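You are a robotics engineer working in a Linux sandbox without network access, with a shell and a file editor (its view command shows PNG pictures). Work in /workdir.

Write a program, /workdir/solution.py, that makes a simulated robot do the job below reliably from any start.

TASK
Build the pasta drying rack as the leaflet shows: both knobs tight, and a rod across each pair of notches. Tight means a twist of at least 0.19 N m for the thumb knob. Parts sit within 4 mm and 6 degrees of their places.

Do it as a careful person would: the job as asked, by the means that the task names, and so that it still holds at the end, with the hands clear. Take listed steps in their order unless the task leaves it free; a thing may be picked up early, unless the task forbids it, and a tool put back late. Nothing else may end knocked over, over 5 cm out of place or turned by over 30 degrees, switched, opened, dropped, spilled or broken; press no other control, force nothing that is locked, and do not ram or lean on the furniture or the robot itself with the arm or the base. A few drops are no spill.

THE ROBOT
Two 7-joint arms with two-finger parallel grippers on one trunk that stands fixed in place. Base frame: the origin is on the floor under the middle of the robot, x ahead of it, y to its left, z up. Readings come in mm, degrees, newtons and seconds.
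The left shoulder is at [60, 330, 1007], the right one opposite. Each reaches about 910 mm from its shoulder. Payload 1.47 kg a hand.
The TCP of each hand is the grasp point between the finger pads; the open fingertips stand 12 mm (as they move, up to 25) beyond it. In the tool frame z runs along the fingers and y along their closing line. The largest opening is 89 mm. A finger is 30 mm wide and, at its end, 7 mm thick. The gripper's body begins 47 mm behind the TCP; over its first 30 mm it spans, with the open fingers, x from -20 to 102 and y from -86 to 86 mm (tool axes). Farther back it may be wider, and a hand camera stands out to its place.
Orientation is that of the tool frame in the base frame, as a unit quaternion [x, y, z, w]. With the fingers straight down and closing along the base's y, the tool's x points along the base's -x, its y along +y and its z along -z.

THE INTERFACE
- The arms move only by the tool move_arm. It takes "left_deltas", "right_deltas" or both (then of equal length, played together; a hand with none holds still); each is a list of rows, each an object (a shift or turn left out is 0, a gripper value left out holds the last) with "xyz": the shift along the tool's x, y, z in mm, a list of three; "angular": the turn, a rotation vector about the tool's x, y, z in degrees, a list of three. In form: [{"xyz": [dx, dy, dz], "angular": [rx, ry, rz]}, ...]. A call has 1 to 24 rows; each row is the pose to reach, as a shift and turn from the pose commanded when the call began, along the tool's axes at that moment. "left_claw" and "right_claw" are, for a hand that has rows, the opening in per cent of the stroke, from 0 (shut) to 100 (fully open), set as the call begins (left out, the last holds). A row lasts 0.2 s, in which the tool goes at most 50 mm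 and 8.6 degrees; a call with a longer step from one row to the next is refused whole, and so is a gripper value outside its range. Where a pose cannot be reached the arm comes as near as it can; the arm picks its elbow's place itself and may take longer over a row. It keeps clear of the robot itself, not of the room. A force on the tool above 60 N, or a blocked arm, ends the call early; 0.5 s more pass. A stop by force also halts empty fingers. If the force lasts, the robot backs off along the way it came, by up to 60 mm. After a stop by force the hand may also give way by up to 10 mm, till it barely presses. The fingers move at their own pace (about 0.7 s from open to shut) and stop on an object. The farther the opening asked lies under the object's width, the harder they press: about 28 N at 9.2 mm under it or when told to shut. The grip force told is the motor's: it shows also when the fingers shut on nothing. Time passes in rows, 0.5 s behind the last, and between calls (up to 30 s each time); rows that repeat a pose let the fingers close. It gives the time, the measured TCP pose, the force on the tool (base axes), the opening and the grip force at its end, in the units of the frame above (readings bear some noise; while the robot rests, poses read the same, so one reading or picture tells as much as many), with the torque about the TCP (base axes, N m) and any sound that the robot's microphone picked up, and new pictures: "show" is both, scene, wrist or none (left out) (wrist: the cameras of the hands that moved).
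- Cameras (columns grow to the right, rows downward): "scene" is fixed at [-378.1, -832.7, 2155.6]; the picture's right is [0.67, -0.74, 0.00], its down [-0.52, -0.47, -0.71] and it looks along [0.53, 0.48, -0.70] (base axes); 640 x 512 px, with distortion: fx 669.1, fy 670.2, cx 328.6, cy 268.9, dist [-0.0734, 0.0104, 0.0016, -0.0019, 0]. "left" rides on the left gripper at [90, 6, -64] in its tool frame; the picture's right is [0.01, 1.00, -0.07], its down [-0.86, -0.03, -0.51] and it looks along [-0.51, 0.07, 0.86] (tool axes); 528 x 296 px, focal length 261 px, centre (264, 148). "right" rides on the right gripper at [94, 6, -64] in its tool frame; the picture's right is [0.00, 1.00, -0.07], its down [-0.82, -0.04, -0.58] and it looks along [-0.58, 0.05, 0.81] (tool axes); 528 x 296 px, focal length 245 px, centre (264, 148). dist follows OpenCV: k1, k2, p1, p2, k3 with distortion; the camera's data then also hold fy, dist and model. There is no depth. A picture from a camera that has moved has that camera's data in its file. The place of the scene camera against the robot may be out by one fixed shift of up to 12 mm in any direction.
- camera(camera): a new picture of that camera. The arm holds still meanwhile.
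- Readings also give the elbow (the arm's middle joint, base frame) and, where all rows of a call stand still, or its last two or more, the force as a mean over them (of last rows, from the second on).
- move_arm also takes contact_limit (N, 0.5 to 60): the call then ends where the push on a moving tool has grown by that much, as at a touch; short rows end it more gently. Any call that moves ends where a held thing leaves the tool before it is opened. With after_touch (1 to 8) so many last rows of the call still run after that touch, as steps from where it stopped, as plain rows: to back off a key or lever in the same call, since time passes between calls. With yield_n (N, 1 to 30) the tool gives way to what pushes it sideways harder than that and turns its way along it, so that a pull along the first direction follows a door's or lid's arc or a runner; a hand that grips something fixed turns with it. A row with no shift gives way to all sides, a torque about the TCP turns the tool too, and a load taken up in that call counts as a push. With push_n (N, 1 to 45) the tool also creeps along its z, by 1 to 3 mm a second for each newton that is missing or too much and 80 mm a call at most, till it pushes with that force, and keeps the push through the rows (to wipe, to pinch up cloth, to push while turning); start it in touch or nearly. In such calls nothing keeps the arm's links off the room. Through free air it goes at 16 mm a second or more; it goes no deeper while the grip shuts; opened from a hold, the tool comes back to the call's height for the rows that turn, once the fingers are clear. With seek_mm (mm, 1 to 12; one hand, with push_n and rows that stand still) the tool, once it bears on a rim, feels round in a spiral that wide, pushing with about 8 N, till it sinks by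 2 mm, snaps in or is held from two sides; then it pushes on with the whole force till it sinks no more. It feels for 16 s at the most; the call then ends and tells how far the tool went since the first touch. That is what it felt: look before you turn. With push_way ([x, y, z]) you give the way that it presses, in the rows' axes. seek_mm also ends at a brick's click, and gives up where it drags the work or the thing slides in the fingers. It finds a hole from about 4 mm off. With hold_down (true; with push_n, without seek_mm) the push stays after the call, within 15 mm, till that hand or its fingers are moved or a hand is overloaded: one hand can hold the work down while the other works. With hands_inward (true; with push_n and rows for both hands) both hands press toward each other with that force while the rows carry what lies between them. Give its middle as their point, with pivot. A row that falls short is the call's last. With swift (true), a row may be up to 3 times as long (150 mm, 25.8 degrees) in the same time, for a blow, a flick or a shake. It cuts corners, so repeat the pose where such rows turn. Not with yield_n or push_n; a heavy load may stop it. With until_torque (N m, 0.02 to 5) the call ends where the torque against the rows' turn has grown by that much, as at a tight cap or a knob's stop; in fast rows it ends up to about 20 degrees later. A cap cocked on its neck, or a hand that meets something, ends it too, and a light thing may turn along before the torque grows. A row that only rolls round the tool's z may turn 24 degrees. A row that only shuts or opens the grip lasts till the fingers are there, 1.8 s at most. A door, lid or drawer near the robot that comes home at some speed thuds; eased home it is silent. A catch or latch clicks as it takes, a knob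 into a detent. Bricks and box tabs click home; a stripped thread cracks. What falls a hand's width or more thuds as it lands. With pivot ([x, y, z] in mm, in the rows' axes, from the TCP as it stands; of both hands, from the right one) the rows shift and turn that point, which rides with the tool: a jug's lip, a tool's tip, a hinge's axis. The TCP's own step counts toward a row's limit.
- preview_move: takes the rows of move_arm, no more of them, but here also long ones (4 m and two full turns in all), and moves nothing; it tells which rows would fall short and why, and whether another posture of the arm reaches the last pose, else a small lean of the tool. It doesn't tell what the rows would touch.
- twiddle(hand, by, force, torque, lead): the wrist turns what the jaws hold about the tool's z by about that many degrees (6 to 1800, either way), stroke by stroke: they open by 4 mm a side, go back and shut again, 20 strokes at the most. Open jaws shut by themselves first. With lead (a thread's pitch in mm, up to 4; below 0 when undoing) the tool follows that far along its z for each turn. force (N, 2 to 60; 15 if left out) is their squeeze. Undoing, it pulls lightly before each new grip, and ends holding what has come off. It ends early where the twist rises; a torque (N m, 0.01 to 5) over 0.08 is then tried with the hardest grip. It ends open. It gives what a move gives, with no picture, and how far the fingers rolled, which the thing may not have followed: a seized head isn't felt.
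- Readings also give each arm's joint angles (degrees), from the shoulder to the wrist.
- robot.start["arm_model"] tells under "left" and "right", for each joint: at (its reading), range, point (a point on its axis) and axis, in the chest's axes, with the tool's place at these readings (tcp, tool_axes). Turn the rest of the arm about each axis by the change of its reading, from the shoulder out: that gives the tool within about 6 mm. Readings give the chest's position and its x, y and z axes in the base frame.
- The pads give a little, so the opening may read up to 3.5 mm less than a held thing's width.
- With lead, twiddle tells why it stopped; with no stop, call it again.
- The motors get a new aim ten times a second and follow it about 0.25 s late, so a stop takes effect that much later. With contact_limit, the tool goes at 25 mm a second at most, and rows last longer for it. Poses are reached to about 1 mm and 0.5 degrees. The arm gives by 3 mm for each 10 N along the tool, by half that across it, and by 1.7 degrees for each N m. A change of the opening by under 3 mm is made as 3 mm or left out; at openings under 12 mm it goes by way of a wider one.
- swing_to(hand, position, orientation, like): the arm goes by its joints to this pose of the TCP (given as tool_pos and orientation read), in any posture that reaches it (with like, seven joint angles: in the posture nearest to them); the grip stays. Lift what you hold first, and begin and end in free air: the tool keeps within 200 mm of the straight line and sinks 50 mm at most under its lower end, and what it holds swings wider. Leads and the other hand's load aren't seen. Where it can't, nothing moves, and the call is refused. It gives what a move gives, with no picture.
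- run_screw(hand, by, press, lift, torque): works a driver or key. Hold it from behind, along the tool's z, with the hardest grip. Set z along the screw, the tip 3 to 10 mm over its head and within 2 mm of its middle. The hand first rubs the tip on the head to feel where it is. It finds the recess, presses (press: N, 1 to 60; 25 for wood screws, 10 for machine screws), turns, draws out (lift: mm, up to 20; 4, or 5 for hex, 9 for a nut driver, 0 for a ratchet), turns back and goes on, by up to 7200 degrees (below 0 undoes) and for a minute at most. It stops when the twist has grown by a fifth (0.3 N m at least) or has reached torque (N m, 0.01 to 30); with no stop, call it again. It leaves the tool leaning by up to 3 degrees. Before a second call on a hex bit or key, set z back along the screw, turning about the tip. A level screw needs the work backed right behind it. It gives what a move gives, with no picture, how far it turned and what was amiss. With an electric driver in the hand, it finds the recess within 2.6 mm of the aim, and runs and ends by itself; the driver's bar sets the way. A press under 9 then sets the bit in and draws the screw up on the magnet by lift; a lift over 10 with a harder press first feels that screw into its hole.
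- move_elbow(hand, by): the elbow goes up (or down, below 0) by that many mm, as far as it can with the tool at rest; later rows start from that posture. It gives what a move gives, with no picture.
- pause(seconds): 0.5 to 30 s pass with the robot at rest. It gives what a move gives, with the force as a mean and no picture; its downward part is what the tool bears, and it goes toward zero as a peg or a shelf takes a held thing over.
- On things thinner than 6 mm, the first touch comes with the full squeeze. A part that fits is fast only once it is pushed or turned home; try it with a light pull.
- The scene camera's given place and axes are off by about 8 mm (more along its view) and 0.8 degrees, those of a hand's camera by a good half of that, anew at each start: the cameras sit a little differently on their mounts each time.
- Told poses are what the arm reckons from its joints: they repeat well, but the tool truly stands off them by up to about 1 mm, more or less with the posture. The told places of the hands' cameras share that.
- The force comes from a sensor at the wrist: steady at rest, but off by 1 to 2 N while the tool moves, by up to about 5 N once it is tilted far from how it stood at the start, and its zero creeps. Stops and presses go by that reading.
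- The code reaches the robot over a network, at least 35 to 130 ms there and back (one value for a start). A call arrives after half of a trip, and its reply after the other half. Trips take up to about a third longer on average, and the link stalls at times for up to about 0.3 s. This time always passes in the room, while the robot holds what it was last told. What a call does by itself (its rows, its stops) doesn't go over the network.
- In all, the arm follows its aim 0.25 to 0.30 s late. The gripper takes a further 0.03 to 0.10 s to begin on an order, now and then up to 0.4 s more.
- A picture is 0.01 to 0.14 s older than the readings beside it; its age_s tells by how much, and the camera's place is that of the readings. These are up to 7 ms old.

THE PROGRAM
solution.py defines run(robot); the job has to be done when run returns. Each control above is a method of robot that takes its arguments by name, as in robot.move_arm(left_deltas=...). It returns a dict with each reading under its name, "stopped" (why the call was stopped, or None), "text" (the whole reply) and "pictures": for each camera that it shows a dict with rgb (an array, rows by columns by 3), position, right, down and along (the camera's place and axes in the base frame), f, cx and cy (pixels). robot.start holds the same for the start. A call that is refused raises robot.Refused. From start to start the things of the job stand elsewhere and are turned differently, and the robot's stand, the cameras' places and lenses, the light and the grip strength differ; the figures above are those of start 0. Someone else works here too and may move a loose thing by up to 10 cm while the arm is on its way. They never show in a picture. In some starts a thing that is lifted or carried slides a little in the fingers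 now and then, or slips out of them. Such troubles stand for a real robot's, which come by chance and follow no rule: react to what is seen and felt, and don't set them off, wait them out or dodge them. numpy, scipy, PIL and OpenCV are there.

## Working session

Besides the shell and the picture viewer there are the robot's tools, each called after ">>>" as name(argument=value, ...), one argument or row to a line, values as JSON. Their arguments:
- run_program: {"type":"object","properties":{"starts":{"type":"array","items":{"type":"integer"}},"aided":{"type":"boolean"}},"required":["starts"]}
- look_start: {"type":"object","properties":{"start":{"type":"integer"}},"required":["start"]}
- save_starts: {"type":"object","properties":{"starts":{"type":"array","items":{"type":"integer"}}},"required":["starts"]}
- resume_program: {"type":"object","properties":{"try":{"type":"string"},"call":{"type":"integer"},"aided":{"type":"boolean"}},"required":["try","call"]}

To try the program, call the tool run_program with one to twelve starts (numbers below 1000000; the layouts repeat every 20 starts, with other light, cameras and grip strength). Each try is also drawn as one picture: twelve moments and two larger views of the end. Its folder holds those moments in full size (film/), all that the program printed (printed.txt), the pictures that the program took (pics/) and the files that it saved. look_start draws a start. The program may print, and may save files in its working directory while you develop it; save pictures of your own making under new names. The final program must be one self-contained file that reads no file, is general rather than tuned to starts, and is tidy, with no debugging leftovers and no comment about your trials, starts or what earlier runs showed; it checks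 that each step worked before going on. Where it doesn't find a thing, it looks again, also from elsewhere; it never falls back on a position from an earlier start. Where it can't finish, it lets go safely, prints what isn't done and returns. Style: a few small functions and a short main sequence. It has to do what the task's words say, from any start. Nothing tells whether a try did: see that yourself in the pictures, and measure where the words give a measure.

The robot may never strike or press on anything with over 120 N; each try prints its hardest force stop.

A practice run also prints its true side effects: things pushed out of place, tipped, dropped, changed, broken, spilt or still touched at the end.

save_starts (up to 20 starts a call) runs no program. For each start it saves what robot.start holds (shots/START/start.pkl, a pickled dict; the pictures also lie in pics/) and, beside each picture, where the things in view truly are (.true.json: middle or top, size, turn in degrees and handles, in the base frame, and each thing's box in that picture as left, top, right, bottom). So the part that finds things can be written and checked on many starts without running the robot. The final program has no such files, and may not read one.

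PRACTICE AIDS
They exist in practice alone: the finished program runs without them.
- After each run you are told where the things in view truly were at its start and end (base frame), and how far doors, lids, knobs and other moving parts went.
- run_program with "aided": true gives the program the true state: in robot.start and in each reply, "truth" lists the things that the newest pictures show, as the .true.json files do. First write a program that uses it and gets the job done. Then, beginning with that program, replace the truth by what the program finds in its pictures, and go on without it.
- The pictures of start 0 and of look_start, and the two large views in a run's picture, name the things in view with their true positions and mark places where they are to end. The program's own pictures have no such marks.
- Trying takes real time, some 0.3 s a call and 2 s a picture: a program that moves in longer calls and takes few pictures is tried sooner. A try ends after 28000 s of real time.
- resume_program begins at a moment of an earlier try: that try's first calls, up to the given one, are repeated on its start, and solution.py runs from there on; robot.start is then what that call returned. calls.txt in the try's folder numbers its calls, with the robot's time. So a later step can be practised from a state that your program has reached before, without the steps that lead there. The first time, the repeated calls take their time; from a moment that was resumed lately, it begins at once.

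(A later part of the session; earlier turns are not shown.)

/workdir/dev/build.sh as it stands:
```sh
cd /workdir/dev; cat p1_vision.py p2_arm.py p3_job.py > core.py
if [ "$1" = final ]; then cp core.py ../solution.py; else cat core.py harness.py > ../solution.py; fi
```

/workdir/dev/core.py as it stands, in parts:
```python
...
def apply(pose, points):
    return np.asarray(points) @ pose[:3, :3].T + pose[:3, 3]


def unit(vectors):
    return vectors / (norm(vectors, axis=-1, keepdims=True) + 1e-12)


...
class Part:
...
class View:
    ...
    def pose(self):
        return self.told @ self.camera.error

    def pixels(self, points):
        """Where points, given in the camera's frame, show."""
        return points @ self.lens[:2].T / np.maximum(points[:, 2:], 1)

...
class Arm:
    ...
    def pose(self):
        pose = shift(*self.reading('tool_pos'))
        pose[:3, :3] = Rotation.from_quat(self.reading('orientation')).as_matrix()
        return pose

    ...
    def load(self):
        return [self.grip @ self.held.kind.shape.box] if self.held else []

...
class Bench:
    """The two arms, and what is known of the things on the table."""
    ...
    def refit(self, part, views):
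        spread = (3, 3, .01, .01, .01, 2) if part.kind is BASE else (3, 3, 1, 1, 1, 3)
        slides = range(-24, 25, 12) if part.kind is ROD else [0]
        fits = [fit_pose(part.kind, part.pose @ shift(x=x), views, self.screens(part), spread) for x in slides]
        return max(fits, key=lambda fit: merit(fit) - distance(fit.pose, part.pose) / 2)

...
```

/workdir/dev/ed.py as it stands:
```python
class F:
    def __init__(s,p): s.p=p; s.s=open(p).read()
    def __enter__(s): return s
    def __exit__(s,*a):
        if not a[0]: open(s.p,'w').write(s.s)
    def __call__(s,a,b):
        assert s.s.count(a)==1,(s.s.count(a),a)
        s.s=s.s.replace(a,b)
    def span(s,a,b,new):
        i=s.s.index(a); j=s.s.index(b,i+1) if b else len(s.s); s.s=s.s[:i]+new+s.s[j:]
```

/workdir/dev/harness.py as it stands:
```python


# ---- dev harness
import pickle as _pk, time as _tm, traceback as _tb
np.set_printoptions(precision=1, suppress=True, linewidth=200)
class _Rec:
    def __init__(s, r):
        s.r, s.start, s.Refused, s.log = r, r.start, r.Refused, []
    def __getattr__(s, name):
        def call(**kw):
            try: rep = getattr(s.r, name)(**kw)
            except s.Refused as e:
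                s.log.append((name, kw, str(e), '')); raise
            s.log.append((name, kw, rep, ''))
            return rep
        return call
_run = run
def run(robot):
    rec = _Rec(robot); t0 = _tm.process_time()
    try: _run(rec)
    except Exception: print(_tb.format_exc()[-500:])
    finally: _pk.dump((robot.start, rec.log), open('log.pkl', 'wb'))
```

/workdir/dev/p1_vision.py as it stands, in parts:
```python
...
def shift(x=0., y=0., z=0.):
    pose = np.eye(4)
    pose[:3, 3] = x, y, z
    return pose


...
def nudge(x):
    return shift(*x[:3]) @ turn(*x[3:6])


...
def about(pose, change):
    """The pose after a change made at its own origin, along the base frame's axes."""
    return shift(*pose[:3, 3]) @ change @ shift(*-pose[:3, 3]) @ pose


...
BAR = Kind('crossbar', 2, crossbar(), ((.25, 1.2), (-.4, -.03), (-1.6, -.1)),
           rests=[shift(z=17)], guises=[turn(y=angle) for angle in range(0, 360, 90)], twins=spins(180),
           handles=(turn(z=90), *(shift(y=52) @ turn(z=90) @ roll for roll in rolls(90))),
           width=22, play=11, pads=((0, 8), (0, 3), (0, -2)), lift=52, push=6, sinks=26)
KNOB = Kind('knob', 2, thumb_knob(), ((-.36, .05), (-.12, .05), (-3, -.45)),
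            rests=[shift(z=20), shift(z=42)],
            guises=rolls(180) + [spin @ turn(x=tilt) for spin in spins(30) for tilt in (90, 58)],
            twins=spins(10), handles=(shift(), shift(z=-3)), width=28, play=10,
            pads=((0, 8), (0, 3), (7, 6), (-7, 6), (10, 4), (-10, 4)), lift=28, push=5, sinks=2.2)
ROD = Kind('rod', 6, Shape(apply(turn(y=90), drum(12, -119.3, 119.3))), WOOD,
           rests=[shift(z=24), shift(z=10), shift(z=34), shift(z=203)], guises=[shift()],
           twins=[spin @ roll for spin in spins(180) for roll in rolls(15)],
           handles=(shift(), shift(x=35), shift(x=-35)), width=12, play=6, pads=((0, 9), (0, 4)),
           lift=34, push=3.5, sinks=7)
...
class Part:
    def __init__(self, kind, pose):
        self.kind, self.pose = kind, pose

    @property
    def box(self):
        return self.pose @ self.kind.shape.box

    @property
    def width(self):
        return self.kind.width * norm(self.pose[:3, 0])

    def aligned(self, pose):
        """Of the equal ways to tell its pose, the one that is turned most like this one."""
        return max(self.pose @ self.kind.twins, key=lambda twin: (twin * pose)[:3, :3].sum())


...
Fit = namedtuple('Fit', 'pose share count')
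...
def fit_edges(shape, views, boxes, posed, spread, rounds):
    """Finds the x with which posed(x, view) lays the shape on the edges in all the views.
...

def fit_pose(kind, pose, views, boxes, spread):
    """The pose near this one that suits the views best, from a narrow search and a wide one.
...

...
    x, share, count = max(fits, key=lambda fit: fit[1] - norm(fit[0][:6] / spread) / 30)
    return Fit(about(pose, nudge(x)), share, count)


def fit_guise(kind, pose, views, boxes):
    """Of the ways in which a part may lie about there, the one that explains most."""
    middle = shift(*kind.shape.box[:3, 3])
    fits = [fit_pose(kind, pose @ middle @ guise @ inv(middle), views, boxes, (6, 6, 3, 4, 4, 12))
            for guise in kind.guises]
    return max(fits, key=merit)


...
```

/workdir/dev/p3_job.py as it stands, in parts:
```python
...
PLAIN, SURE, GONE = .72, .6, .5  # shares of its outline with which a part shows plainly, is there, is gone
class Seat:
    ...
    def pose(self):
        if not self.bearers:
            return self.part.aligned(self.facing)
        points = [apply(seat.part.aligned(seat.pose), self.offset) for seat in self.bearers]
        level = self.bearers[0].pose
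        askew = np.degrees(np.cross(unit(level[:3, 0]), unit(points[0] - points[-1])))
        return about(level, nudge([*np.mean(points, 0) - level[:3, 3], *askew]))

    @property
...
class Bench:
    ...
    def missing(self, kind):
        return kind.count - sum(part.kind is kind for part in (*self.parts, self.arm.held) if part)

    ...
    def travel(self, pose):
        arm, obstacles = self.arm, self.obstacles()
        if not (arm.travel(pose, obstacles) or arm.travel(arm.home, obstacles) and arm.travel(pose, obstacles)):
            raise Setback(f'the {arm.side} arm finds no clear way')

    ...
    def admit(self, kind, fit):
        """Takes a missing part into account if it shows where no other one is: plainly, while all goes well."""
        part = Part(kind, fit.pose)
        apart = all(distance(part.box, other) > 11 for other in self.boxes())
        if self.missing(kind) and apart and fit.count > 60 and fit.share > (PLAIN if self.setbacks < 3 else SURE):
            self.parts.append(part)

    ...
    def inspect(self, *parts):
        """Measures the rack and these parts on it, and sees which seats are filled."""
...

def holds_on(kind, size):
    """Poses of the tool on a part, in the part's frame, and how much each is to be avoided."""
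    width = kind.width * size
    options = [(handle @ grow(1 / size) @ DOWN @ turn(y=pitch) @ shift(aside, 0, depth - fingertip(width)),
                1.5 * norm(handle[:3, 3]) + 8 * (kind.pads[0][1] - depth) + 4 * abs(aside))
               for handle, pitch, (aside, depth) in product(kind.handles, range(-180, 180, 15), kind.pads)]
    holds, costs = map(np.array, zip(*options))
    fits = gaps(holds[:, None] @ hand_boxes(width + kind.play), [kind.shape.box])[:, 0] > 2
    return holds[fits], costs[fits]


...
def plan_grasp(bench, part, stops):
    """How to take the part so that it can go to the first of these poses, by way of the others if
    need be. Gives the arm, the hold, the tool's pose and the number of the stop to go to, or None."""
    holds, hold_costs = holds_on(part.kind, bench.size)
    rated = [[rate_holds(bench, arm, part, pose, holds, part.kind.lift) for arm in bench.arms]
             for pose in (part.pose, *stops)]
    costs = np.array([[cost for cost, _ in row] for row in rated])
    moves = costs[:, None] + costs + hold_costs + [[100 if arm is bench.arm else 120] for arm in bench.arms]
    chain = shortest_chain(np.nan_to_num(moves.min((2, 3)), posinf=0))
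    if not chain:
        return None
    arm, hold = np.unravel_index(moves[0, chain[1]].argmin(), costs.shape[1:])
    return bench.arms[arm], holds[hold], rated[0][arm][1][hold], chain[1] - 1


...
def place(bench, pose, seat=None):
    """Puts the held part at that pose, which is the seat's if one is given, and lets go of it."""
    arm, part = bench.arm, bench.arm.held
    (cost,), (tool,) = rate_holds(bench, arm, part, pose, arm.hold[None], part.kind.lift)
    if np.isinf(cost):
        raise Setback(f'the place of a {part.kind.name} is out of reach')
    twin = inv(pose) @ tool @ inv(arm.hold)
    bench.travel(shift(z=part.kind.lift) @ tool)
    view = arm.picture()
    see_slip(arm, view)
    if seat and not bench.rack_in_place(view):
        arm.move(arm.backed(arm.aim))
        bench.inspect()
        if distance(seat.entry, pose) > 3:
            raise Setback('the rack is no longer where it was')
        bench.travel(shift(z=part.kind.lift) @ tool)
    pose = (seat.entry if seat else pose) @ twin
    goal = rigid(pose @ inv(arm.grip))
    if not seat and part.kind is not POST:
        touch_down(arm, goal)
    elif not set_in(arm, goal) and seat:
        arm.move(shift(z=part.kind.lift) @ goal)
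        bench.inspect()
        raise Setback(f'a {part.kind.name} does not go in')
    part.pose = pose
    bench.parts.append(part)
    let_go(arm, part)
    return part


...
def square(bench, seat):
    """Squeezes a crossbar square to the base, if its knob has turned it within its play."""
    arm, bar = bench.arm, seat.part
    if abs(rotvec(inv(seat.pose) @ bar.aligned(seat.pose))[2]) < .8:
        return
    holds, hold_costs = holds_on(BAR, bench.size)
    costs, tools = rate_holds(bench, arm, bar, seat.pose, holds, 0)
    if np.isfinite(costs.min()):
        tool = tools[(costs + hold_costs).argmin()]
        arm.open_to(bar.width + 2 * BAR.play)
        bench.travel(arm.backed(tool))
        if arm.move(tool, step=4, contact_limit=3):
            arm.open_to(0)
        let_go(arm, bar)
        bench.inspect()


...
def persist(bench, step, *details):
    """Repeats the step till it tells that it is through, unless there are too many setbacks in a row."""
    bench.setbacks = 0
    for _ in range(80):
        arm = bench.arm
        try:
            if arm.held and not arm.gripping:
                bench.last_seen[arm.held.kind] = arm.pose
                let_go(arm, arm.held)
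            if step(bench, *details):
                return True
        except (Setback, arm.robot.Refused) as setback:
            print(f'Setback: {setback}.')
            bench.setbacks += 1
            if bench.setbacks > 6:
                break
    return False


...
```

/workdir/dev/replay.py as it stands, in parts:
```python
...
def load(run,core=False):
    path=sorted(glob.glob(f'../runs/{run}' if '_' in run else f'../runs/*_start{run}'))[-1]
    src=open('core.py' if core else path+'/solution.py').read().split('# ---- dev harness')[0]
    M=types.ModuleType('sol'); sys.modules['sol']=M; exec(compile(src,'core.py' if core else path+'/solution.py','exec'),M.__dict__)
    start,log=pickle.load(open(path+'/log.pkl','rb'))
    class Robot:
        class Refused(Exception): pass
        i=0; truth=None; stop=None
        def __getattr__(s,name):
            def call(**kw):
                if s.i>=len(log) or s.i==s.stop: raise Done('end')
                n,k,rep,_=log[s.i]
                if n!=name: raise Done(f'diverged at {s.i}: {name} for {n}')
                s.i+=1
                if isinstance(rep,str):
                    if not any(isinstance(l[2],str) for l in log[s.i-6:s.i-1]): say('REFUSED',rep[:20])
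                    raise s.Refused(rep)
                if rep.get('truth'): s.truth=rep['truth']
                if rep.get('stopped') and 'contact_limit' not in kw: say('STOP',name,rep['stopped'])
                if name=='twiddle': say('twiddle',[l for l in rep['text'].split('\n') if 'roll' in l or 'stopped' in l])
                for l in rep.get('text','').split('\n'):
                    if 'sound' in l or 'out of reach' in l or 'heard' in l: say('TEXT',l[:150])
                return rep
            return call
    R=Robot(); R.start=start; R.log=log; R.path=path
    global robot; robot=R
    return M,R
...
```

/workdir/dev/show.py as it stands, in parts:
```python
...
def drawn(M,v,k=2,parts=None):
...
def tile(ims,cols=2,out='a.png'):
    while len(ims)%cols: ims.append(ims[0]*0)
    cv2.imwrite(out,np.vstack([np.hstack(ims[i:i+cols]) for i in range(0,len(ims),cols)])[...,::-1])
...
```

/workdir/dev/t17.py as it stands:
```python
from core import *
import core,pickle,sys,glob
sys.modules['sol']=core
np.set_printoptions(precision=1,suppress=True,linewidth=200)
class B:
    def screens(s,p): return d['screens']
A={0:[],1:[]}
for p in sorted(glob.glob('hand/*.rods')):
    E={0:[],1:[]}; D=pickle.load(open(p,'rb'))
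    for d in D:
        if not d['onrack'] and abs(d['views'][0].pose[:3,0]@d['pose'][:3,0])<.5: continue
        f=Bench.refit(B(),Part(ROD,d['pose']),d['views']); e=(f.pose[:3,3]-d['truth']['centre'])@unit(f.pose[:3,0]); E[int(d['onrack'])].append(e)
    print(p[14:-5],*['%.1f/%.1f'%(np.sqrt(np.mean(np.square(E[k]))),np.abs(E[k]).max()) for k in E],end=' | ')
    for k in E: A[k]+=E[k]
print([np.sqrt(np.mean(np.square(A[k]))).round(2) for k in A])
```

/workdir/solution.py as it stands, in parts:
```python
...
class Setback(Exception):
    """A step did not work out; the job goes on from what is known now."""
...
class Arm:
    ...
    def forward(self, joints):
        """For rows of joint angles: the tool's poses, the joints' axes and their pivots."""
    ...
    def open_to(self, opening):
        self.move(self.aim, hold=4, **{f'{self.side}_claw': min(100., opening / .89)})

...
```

```bash
cd /workdir/dev && python3 - <<'E'
from ed import F
with F('p1_vision.py') as r:
    r.span('def fit_pose(','def fit_guise','''def fit_pose(kind, pose, views, boxes, spread):
    """The pose near this one that suits the views best, from a narrow search and a wide one.
    A rod may seem longer or shorter than it is, so that both its ends have a say."""
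    def posed(x, _):
        return about(pose, nudge(x)) @ np.diag([1 + x[6] * (kind is ROD), 1, 1, 1])

    fits = [fit_edges(kind.shape, views, boxes, posed, (*spread, .01), rounds) for rounds in (3, 6)]
    x, share, count = max(fits, key=lambda fit: fit[1] - norm(fit[0][:6] / spread) / 30)
    return Fit(about(pose, nudge(x)), share, count)


''')
E
sh build.sh; python3 t17.py
```

```text
10 0.6/0.9 0.5/1.0 | 11 0.3/0.7 0.2/0.6 | 4 0.5/0.8 0.8/1.4 | 5 0.3/0.5 0.4/0.8 | 6 0.5/0.8 1.5/6.3 | 12 0.6/0.8 0.5/1.1 | 14 1.6/2.1 0.4/0.8 | 15 0.6/1.3 0.8/3.0 | 16 0.5/0.9 0.7/1.4 | 17 1.5/3.3 1.1/1.7 | 28 0.7/1.2 0.9/1.4 | 33 0.3/0.4 0.4/0.9 | [np.float64(0.79), np.float64(0.77)]
```

```bash
cd /workdir/dev && cat > t18.py <<'E'
from core import *
import core,pickle,sys,glob,show
sys.modules['sol']=core
class B:
    def screens(s,p): return d['screens']
ims=[]
for run,rack in (('020_start14',0),('020_start17',0),('020_start17',1),('019_start6',1),('020_start28',1)):
    best=None
    for d in pickle.load(open(f'hand/{run}.rods','rb')):
        if d['onrack']!=rack or not d['onrack'] and abs(d['views'][0].pose[:3,0]@d['pose'][:3,0])<.5: continue
        f=Bench.refit(B(),Part(ROD,d['pose']),d['views']); e=(f.pose[:3,3]-d['truth']['centre'])@unit(f.pose[:3,0])
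        if not best or abs(e)>abs(best[0]): best=e,f,d
    e,f,d=best; print(run,rack,round(e,1),f.share,f.pose[:3,3]-d['truth']['centre'])
    for v in d['views']:
        im=show.drawn(core,v,6,[(ROD,f.pose,d['screens'])])
        for s in (-1,1):
            t=(v.pixels(apply(inv(v.pose)@f.pose,[[s*119.3-e,0,6]]))[0]+.5)*6; cv2.circle(im,tuple(t.astype(int)),2,(0,255,0),-1)
            ims.append(cv2.getRectSubPix(im,(240,150),tuple(map(float,t))))
show.tile(ims,4)
E
python3 t18.py
```

```text
020_start14 0 2.1 0.8940217391304348 [ 0.7 -2.   1.1]
020_start17 0 3.3 0.7717391304347826 [-0.5 -3.3  2.7]
020_start17 1 1.7 0.8888888888888888 [ 0.2 -1.8 -0.1]
019_start6 1 6.3 0.7828947368421053 [-6.2 -1.   0.6]
020_start28 1 -1.4 0.8846153846153846 [1.4 0.6 0.8]
```

View /workdir/dev/a.png

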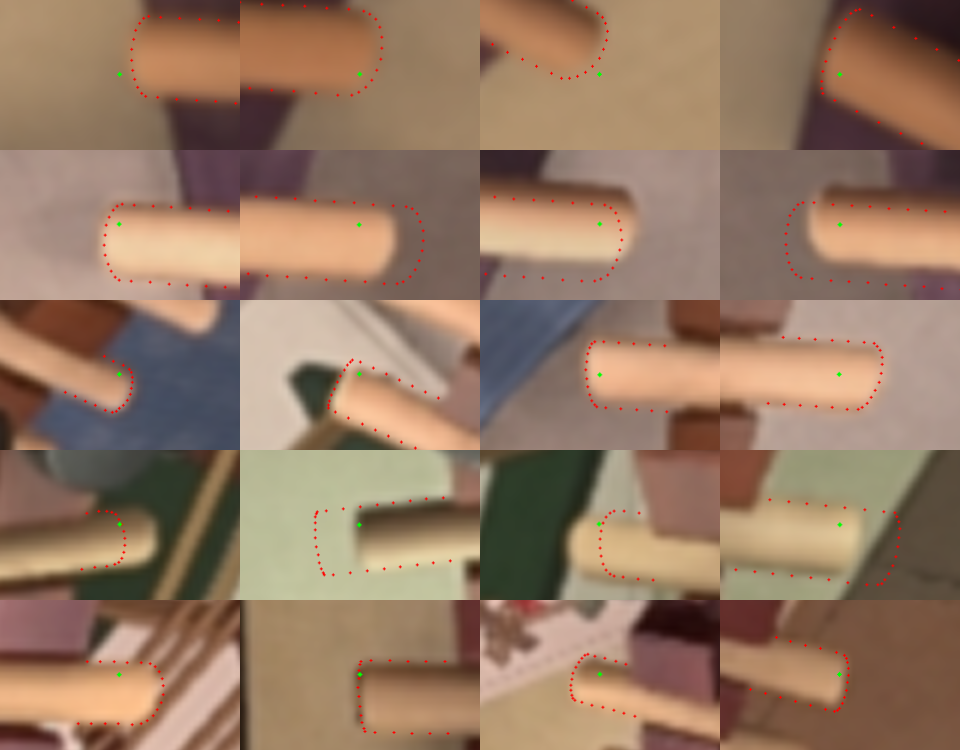

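```bash
cd /workdir/dev && python3 - <<'E'
from ed import F
with F('p1_vision.py') as r:
    r.span('def fit_pose(','def fit_guise','''def fit_pose(kind, pose, views, boxes, spread):
    """The pose near this one that suits the views best, from a narrow search and a wide one."""
    fits = [fit_edges(kind.shape, views, boxes, lambda x, _: about(pose, nudge(x)), spread, n) for n in (3, 6)]
    x, share, count = max(fits, key=lambda fit: fit[1] - norm(fit[0][:6] / spread) / 30)
    return Fit(about(pose, nudge(x)), share, count)


''')
with F('p3_job.py') as r:
    r('''    @property
    def pose(self):
        if not self.bearers:
''','''    @property
    def ground(self):
        return self.bearers[0].ground if self.bearers else self

    @property
    def pose(self):
        """Where its part belongs. One that rests on two others is centred over the base, lengthwise."""
        if not self.bearers:
''')
    r('''        level = self.bearers[0].pose
        askew = np.degrees(np.cross(unit(level[:3, 0]), unit(points[0] - points[-1])))
        return about(level, nudge([*np.mean(points, 0) - level[:3, 3], *askew]))
''','''        middle, along, level = np.mean(points, 0), unit(points[0] - points[-1]), self.ground.pose
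        way = middle - level[:3, 3]
        way -= along * (along[:2] @ way[:2])
        return about(level, nudge([*way, *np.degrees(np.cross(unit(level[:3, 0]), along))]))
''')
    r('''def holds_on(kind, size):''','''def holds_on(kind, handles, size):''')
    r("product(kind.handles, range","product(handles, range")
    r("holds_on(part.kind, bench.size)","holds_on(part.kind, part.kind.handles, bench.size)")
    r("holds_on(BAR, bench.size)","holds_on(BAR, BAR.handles[1:2], bench.size)")
    r('''"""Squeezes a crossbar square to the base, if''','''"""Squeezes a crossbar, beside the knob, square to the base, if''')
    r("if its knob has turned it within its play","if it has turned within its play")
    r('''        arm, obstacles = self.arm, self.obstacles()
        changes''','''        unsure = [pose @ kind.shape.box for kind, pose in self.last_seen.items() if self.missing(kind)]
        arm, obstacles = self.arm, self.obstacles() + unsure + ([part.box] if part else [])
        changes''')
    r('''        """Takes a missing part into account if it shows where no other one is: plainly, while all goes well."""
        part = Part(kind, fit.pose)
''','''        """Takes a missing part into account if it shows where no other one is. Dark spots can pass for a knob."""
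        part, least = Part(kind, fit.pose), PLAIN if kind is KNOB and self.setbacks < 3 else SURE
''')
    r("fit.share > (PLAIN if self.setbacks < 3 else SURE):","fit.share > least:")
    r('''        bench.inspect()
        return
    part.pose = tool''','''        bench.inspect()
    part.pose = tool''')
    r("bench.last_seen[arm.held.kind] = arm.pose\n","bench.last_seen[arm.held.kind] = shift(*(arm.pose @ arm.grip - arm.held.pose)[:2, 3]) @ arm.held.pose\n")
E
sh build.sh; (timeout 400 python3 replay.py 020_start16 2>&1 | grep -A6 -B1 "STOP swing" | cut -c1-160); cat > moved.py <<'E'
"""things that moved while no tool was near"""
import sys,pickle,glob,numpy as np
for p in sorted(glob.glob(f'../runs/{sys.argv[1]}*')):
    try: s,log=pickle.load(open(p+'/log.pkl','rb'))
    except Exception: continue
    known={}; last=s; o=[]
    for i,(n,k,r,_) in enumerate(log,1):
        if isinstance(r,str): continue
        if 'left_tool_pos' in r: last=r
        for t in r.get('truth') or []:
            c=np.array(t['centre']); L=known.setdefault(t['name'],[]); d=min([np.linalg.norm(c-x) for x in L],default=0)
            near=min(np.linalg.norm(c-last[h+'_tool_pos']) for h in('left','right'))
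            if d>15 and near>130 and (i>90 or any(w in t['name'] for w in('base','mat','leaf'))): o.append((i,t['name'],int(d)))
            if d>2 or not L: L.append(c)
    if o: print(p[8:],o[:4])
E
python3 moved.py 0[012][0-9]
```

```text
145 seat 2 post True [ 1.1  0.4 -1.3] [ 0.1  0.1 -0.3]
155 STOP swing_to stopped (left hand): the held thing left the tool; the commanded pose is now the measured one
155 TEXT heard: thud
155 >> Setback: the left arm was stopped: stopped (left hand): the held thing left the tool; the commanded pose is now the measured one.
178 set_in crossbar left lean0 slip [ 0.2 -0.  -1. ] -0.3 e[ 0.4 -0.2  0.7] y-108 t0 pecks [-0.2]
184 seat 3 crossbar True [ 0.1 -0.   0.1] [ 0.   0.5 -0.1]
200 set_in crossbar left lean1 slip [-1.3 -0.  -0.7] 0.5 e[0.1 0.5 1.7] y-107 t0 pecks [2.4]
207 seat 4 crossbar True [ 0.1 -0.6  1. ] [-0.2  0.   0.1]
010_start18 [(399, 'notched crossbar', 17), (399, 'thumb knob', 19), (400, 'rack post', 120), (461, 'notched crossbar', 17)]
012_start20 [(264, 'green marble base', 46), (264, 'rack post', 94), (264, 'notched crossbar', 94)]
019_start12 [(604, 'rack post', 104)]
020_start16 [(155, 'notched crossbar', 93)]
020_start19 [(129, 'rack post', 20)]
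```

```bash
cd /workdir/dev && cat > drop.py <<'E'

# ---- drop injection
_travel = Arm.travel; _rng = None; _done = {}
def _drop_travel(arm, pose, obstacles):
    global _rng
    if _rng is None: _rng = np.random.default_rng(int(arm.robot.start['pictures']['left']['rgb'].sum()))
    if arm.held and _done.get(arm.held.kind, 0) < 1 and _rng.random() < (.7 if arm.held.kind is not ROD else .35):
        chain = arm.route(pose, obstacles)
        if chain is not None:
            _done[arm.held.kind] = _done.get(arm.held.kind, 0) + 1
            u = _rng.uniform(.1, 1) * (len(chain) - 1); i = min(int(u), len(chain) - 2); end = chain[i] + (chain[i + 1] - chain[i]) * (u - i)
            route = arm.route; arm.route = lambda *a: np.r_[chain[:i + 1], [end]]
            _travel(arm, arm.forward(end[None])[0][0], obstacles); del arm.route
            arm.open_to(arm.held.width + 4); arm.open_to(0)
            raise Setback(f'DROP {arm.held.kind.name} {len(arm.robot.log)}')
    return _travel(arm, pose, obstacles)
Arm.travel = _drop_travel
E
sh build.sh; cat drop.py >> ../solution.py; sed -i "s/\.split('# ---- dev harness')\[0\]/; src=src.split('# ---- dev harness')[0]+''.join(open(path+'\/solution.py').read().split('# ---- drop injection')[1:]).replace('len(arm.robot.log)','')/" replay.py; grep -n "drop inj" replay.py
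```

```text
8:    src=open('core.py' if core else path+'/solution.py').read(); src=src.split('# ---- dev harness')[0]+''.join(open(path+'/solution.py').read().split('# ---- drop injection')[1:]).replace('len(arm.robot.log)','')
```

>>> run_program(
  starts=[19,37,30,43,51,46],
  aided=true,
)

```text
start 19: the program ran to its end; ended at 1495 s after 704 calls; force stops 0; side effects: none; picture: runs/021_start19/film.png
truly, at the start (base frame, mm): green marble base middle [511.0, 31.0, 756.0], turned 5.0 degrees; rack post middle [581.0, 403.0, 854.0], turned 88.0 degrees; notched crossbar middle [390.0, 338.0, 762.0], turned -92.0 degrees; rack post middle [577.0, 281.0, 854.0], turned -92.0 degrees; notched crossbar middle [449.0, 336.0, 762.0], turned -92.0 degrees; drying rod middle [389.0, -235.0, 765.0], turned 5.0 degrees; drying rod middle [428.0, -232.0, 765.0], turned -175.0 degrees; drying rod middle [466.0, -228.0, 765.0], turned -175.0 degrees; drying rod middle [503.0, -224.0, 765.0], turned -175.0 degrees; drying rod middle [540.0, -221.0, 765.0], turned 5.0 degrees; drying rod middle [579.0, -217.0, 765.0], turned -175.0 degrees; thumb knob middle [595.0, 223.0, 761.0], turned -77.0 degrees; thumb knob middle [496.0, 189.0, 752.0], turned 166.0 degrees; purple drying mat middle [484.0, -226.0, 752.0], turned -85.0 degrees; blue drying mat middle [492.0, 335.0, 754.0], turned -92.0 degrees; pasta rack leaflet middle [777.0, -9.0, 871.0], turned -94.0 degrees
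truly, at the end (base frame, mm): green marble base middle [511.0, 31.0, 756.0], turned 5.0 degrees; rack post middle [419.0, 24.0, 856.0], turned 5.0 degrees; notched crossbar middle [420.0, 24.0, 937.0], turned 94.0 degrees; rack post middle [603.0, 39.0, 856.0], turned -85.0 degrees; notched crossbar middle [603.0, 39.0, 937.0], turned -86.0 degrees; drying rod middle [508.0, 69.0, 942.0], turned -86.0 degrees; drying rod middle [519.0, -71.0, 942.0], turned -86.0 degrees; drying rod middle [506.0, 101.0, 942.0], turned -86.0 degrees; drying rod middle [514.0, -5.0, 942.0], turned -86.0 degrees; drying rod middle [504.0, 133.0, 942.0], turned 94.0 degrees; drying rod middle [517.0, -38.0, 942.0], turned -85.0 degrees; thumb knob middle [603.0, 39.0, 959.0], turned 109.0 degrees; thumb knob middle [419.0, 24.0, 959.0], turned -87.0 degrees
Setback: DROP post 135.
Setback: DROP crossbar 190.
Setback: DROP knob 262.
Setback: DROP rod 603.
The rack is built.

start 37: the program ran to its end; ended at 1151 s after 732 calls; force stops 0; side effects: pasta bar on the floor; picture: runs/021_start37/film.png
truly, at the start (base frame, mm): green marble base middle [510.0, 23.0, 751.0], turned -58.0 degrees; rack post middle [640.0, 388.0, 846.0], turned -17.0 degrees; notched crossbar middle [445.0, 364.0, 756.0], turned -104.0 degrees; rack post middle [612.0, 272.0, 846.0], turned -104.0 degrees; notched crossbar middle [501.0, 350.0, 756.0], turned -104.0 degrees; drying rod middle [406.0, -299.0, 761.0], turned 158.0 degrees; drying rod middle [440.0, -314.0, 761.0], turned 158.0 degrees; drying rod middle [473.0, -327.0, 761.0], turned -22.0 degrees; drying rod middle [507.0, -341.0, 761.0], turned -22.0 degrees; drying rod middle [542.0, -356.0, 761.0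], turned -22.0 degrees; drying rod middle [576.0, -370.0, 761.0], turned -22.0 degrees; thumb knob middle [578.0, 247.0, 755.0], turned -94.0 degrees; thumb knob middle [681.0, 377.0, 755.0], turned -32.0 degrees; purple drying mat middle [491.0, -335.0, 748.0], turned -112.0 degrees; blue drying mat middle [541.0, 341.0, 749.0], turned -104.0 degrees
truly, at the end (base frame, mm): green marble base middle [510.0, 23.0, 751.0], turned -58.0 degrees; rack post middle [463.0, 99.0, 848.0], turned -58.0 degrees; notched crossbar middle [219.0, 260.0, 8.0], turned 116.0 degrees; rack post middle [556.0, -53.0, 848.0], turned 32.0 degrees; notched crossbar middle [557.0, -53.0, 927.0], turned 32.0 degrees; drying rod middle [406.0, -299.0, 761.0], turned 158.0 degrees; drying rod middle [576.0, -370.0, 761.0], turned -22.0 degrees; thumb knob middle [578.0, 247.0, 755.0], turned -94.0 degrees; thumb knob middle [681.0, 377.0, 755.0], turned -32.0 degrees
Setback: DROP post 142.
Setback: DROP crossbar 237.
Setback: there is no crossbar that can be taken.
Setback: there is no crossbar that can be taken.
Setback: there is no crossbar that can be taken.
Setback: there is no crossbar that can be taken.
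Setback: there is no crossbar that can be taken.
Setback: there is no crossbar that can be taken.
Setback: there is no crossbar that can be taken.
Not done: crossbar, knob, knob, rod, rod, rod, rod, rod, rod.

start 30: the program ran to its end; ended at 1223 s after 566 calls; force stops 0; side effects: none; picture: runs/021_start30/film.png
truly, at the start (base frame, mm): green marble base middle [474.0, 38.0, 745.0], turned 3.0 degrees; rack post middle [549.0, 437.0, 835.0], turned -94.0 degrees; notched crossbar middle [371.0, 381.0, 750.0], turned -93.0 degrees; rack post middle [543.0, 324.0, 835.0], turned -93.0 degrees; notched crossbar middle [426.0, 378.0, 750.0], turned -93.0 degrees; drying rod middle [319.0, -296.0, 754.0], turned -173.0 degrees; drying rod middle [361.0, -291.0, 754.0], turned -173.0 degrees; drying rod middle [404.0, -286.0, 754.0], turned -173.0 degrees; drying rod middle [446.0, -281.0, 754.0], turned -173.0 degrees; drying rod middle [486.0, -277.0, 754.0], turned 7.0 degrees; drying rod middle [529.0, -272.0, 754.0], turned 7.0 degrees; thumb knob middle [545.0, 224.0, 741.0], turned -157.0 degrees; thumb knob middle [577.0, 295.0, 749.0], turned 24.0 degrees; purple drying mat middle [424.0, -284.0, 742.0], turned -83.0 degrees; blue drying mat middle [465.0, 375.0, 743.0], turned -93.0 degrees
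truly, at the end (base frame, mm): green marble base middle [474.0, 38.0, 745.0], turned 2.0 degrees; rack post middle [389.0, 35.0, 837.0], turned -178.0 degrees; notched crossbar middle [389.0, 35.0, 913.0], turned 92.0 degrees; rack post middle [559.0, 40.0, 837.0], turned -87.0 degrees; notched crossbar middle [560.0, 40.0, 913.0], turned 92.0 degrees; drying rod middle [472.0, 72.0, 917.0], turned -88.0 degrees; drying rod middle [475.0, -57.0, 917.0], turned -88.0 degrees; drying rod middle [472.0, 102.0, 917.0], turned -88.0 degrees; drying rod middle [475.0, -27.0, 917.0], turned -88.0 degrees; drying rod middle [474.0, 3.0, 917.0], turned 92.0 degrees; drying rod middle [471.0, 132.0, 917.0], turned 92.0 degrees; thumb knob middle [389.0, 35.0, 933.0], turned -175.0 degrees; thumb knob middle [559.0, 40.0, 933.0], turned 139.0 degrees; blue drying mat middle [465.0, 375.0, 743.0], turned -93.0 degrees
Setback: DROP post 111.
Setback: DROP rod 366.
The rack is built.

start 43: the program ran to its end; ended at 1318 s after 871 calls; force stops 0; side effects: none; picture: runs/021_start43/film.png
truly, at the start (base frame, mm): green marble base middle [459.0, 46.0, 758.0], turned -134.0 degrees; rack post middle [520.0, 428.0, 852.0], turned 86.0 degrees; notched crossbar middle [330.0, 386.0, 763.0], turned -98.0 degrees; rack post middle [503.0, 311.0, 852.0], turned -98.0 degrees; notched crossbar middle [387.0, 378.0, 763.0], turned -98.0 degrees; drying rod middle [330.0, -283.0, 770.0], turned 175.0 degrees; drying rod middle [370.0, -287.0, 770.0], turned 175.0 degrees; drying rod middle [410.0, -291.0, 770.0], turned 175.0 degrees; drying rod middle [450.0, -294.0, 770.0], turned 175.0 degrees; drying rod middle [488.0, -298.0, 770.0], turned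 -5.0 degrees; drying rod middle [528.0, -302.0, 770.0], turned -5.0 degrees; thumb knob middle [473.0, 273.0, 762.0], turned -34.0 degrees; thumb knob middle [417.0, 258.0, 762.0], turned 15.0 degrees; purple drying mat middle [429.0, -292.0, 756.0], turned -95.0 degrees; pasta rack leaflet middle [725.0, 92.0, 885.0], turned -94.0 degrees; blue drying mat middle [428.0, 372.0, 757.0], turned -98.0 degrees
truly, at the end (base frame, mm): green marble base middle [459.0, 46.0, 758.0], turned -134.0 degrees; rack post middle [398.0, -18.0, 854.0], turned 46.0 degrees; notched crossbar middle [330.0, 386.0, 763.0], turned -98.0 degrees; rack post middle [327.0, -100.0, 767.0], turned 46.0 degrees; notched crossbar middle [387.0, 378.0, 763.0], turned -98.0 degrees; drying rod middle [330.0, -283.0, 770.0], turned 175.0 degrees; drying rod middle [370.0, -287.0, 770.0], turned 175.0 degrees; drying rod middle [410.0, -291.0, 770.0], turned 175.0 degrees; drying rod middle [450.0, -294.0, 770.0], turned 175.0 degrees; drying rod middle [488.0, -298.0, 770.0], turned -5.0 degrees; drying rod middle [528.0, -302.0, 770.0], turned -5.0 degrees; thumb knob middle [473.0, 273.0, 762.0], turned -34.0 degrees; thumb knob middle [417.0, 258.0, 762.0], turned 15.0 degrees; blue drying mat middle [428.0, 372.0, 757.0], turned -98.0 degrees; purple drying mat middle [429.0, -292.0, 756.0], turned -95.0 degrees
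Setback: DROP post 162.
Setback: there is no post that can be taken.
Setback: there is no post that can be taken.
Setback: there is no post that can be taken.
Setback: there is no post that can be taken.
Setback: there is no post that can be taken.
Setback: there is no post that can be taken.
Setback: there is no post that can be taken.
Not done: post, crossbar, crossbar, knob, knob, rod, rod, rod, rod, rod, rod.

start 51: the program ran to its end; ended at 2211 s after 1608 calls; force stops 0; side effects: pasta knob on the floor; picture: runs/021_start51/film.png
truly, at the start (base frame, mm): green marble base middle [432.0, 37.0, 753.0], turned -87.0 degrees; rack post middle [463.0, 423.0, 844.0], turned 94.0 degrees; notched crossbar middle [292.0, 343.0, 758.0], turned -86.0 degrees; rack post middle [472.0, 309.0, 844.0], turned -86.0 degrees; notched crossbar middle [347.0, 347.0, 758.0], turned -86.0 degrees; drying rod middle [354.0, -349.0, 765.0], turned 13.0 degrees; drying rod middle [396.0, -339.0, 765.0], turned 13.0 degrees; drying rod middle [437.0, -329.0, 765.0], turned 13.0 degrees; drying rod middle [479.0, -319.0, 765.0], turned 13.0 degrees; drying rod middle [522.0, -309.0, 765.0], turned -167.0 degrees; drying rod middle [563.0, -299.0, 765.0], turned -167.0 degrees; thumb knob middle [504.0, 350.0, 757.0], turned -126.0 degrees; thumb knob middle [456.0, 252.0, 757.0], turned -45.0 degrees; purple drying mat middle [459.0, -324.0, 751.0], turned -77.0 degrees; blue drying mat middle [387.0, 350.0, 751.0], turned -86.0 degrees; pasta rack leaflet middle [709.0, 142.0, 877.0], turned -82.0 degrees
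truly, at the end (base frame, mm): green marble base middle [432.0, 37.0, 753.0], turned -87.0 degrees; rack post middle [427.0, 123.0, 846.0], turned 95.0 degrees; notched crossbar middle [428.0, 123.0, 922.0], turned 3.0 degrees; rack post middle [437.0, -49.0, 846.0], turned -177.0 degrees; notched crossbar middle [438.0, -48.0, 922.0], turned -177.0 degrees; drying rod middle [354.0, -349.0, 765.0], turned 13.0 degrees; drying rod middle [396.0, -339.0, 765.0], turned 13.0 degrees; drying rod middle [437.0, -329.0, 765.0], turned 13.0 degrees; drying rod middle [479.0, -319.0, 765.0], turned 13.0 degrees; drying rod middle [522.0, -309.0, 765.0], turned -167.0 degrees; drying rod middle [563.0, -299.0, 765.0], turned -167.0 degrees; thumb knob middle [427.0, 123.0, 942.0], turned -123.0 degrees; blue drying mat middle [387.0, 350.0, 751.0], turned -86.0 degrees
Setback: DROP post 139.
Setback: DROP crossbar 209.
Setback: DROP knob 254.
Setback: there is no knob that can be taken.
Setback: a knob is no longer where it was.
Setback: there is no knob that can be taken.
Setback: a knob is no longer where it was.
Setback: there is no knob that can be taken.
Setback: a knob is no longer where it was.
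Setback: there is no knob that can be taken.
Setback: the right arm finds no clear way.
Setback: the right arm finds no clear way.
Setback: the right arm finds no clear way.
Setback: the right arm finds no clear way.
Setback: the right arm finds no clear way.
Setback: the right arm finds no clear way.
Setback: the right arm finds no clear way.
Not done: the hands are not clear.
Not done: knob, rod, rod, rod, rod, rod, rod.

start 46: the program ran to its end; ended at 680 s after 295 calls; force stops 0; side effects: none; picture: runs/021_start46/film.png
truly, at the start (base frame, mm): green marble base middle [533.0, 104.0, 759.0], turned -173.0 degrees; rack post middle [598.0, 408.0, 849.0], turned 86.0 degrees; notched crossbar middle [420.0, 354.0, 764.0], turned -94.0 degrees; rack post middle [590.0, 295.0, 849.0], turned -94.0 degrees; notched crossbar middle [474.0, 350.0, 764.0], turned -94.0 degrees; drying rod middle [413.0, -322.0, 768.0], turned 11.0 degrees; drying rod middle [449.0, -315.0, 768.0], turned 11.0 degrees; drying rod middle [487.0, -308.0, 768.0], turned -169.0 degrees; drying rod middle [524.0, -301.0, 768.0], turned -169.0 degrees; drying rod middle [560.0, -294.0, 768.0], turned -169.0 degrees; drying rod middle [596.0, -288.0, 768.0], turned -169.0 degrees; thumb knob middle [663.0, 287.0, 755.0], turned 14.0 degrees; thumb knob middle [661.0, 242.0, 755.0], turned 102.0 degrees; blue drying mat middle [513.0, 348.0, 757.0], turned -94.0 degrees; purple drying mat middle [505.0, -305.0, 756.0], turned -79.0 degrees; pasta rack leaflet middle [823.0, 142.0, 885.0], turned -98.0 degrees
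truly, at the end (base frame, mm): green marble base middle [533.0, 104.0, 759.0], turned -173.0 degrees; rack post middle [449.0, 94.0, 851.0], turned 97.0 degrees; notched crossbar middle [449.0, 93.0, 926.0], turned 97.0 degrees; rack post middle [618.0, 114.0, 851.0], turned -83.0 degrees; notched crossbar middle [617.0, 113.0, 926.0], turned 97.0 degrees; drying rod middle [413.0, -322.0, 768.0], turned 11.0 degrees; drying rod middle [449.0, -315.0, 768.0], turned 11.0 degrees; drying rod middle [487.0, -308.0, 768.0], turned -169.0 degrees; drying rod middle [524.0, -301.0, 768.0], turned -169.0 degrees; drying rod middle [560.0, -294.0, 768.0], turned -169.0 degrees; drying rod middle [596.0, -288.0, 768.0], turned -169.0 degrees; thumb knob middle [663.0, 287.0, 755.0], turned 14.0 degrees; thumb knob middle [566.0, 81.0, 782.0], turned -61.0 degrees
Setback: DROP post 113.
Setback: a crossbar did not come up.
Setback: DROP crossbar 197.
Setback: DROP knob 263.
Setback: the left arm finds no clear way.
Setback: the left arm finds no clear way.
Setback: the left arm finds no clear way.
Setback: the left arm finds no clear way.
Setback: the left arm finds no clear way.
Setback: the left arm finds no clear way.
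Not done: knob, knob, rod, rod, rod, rod, rod, rod.
```

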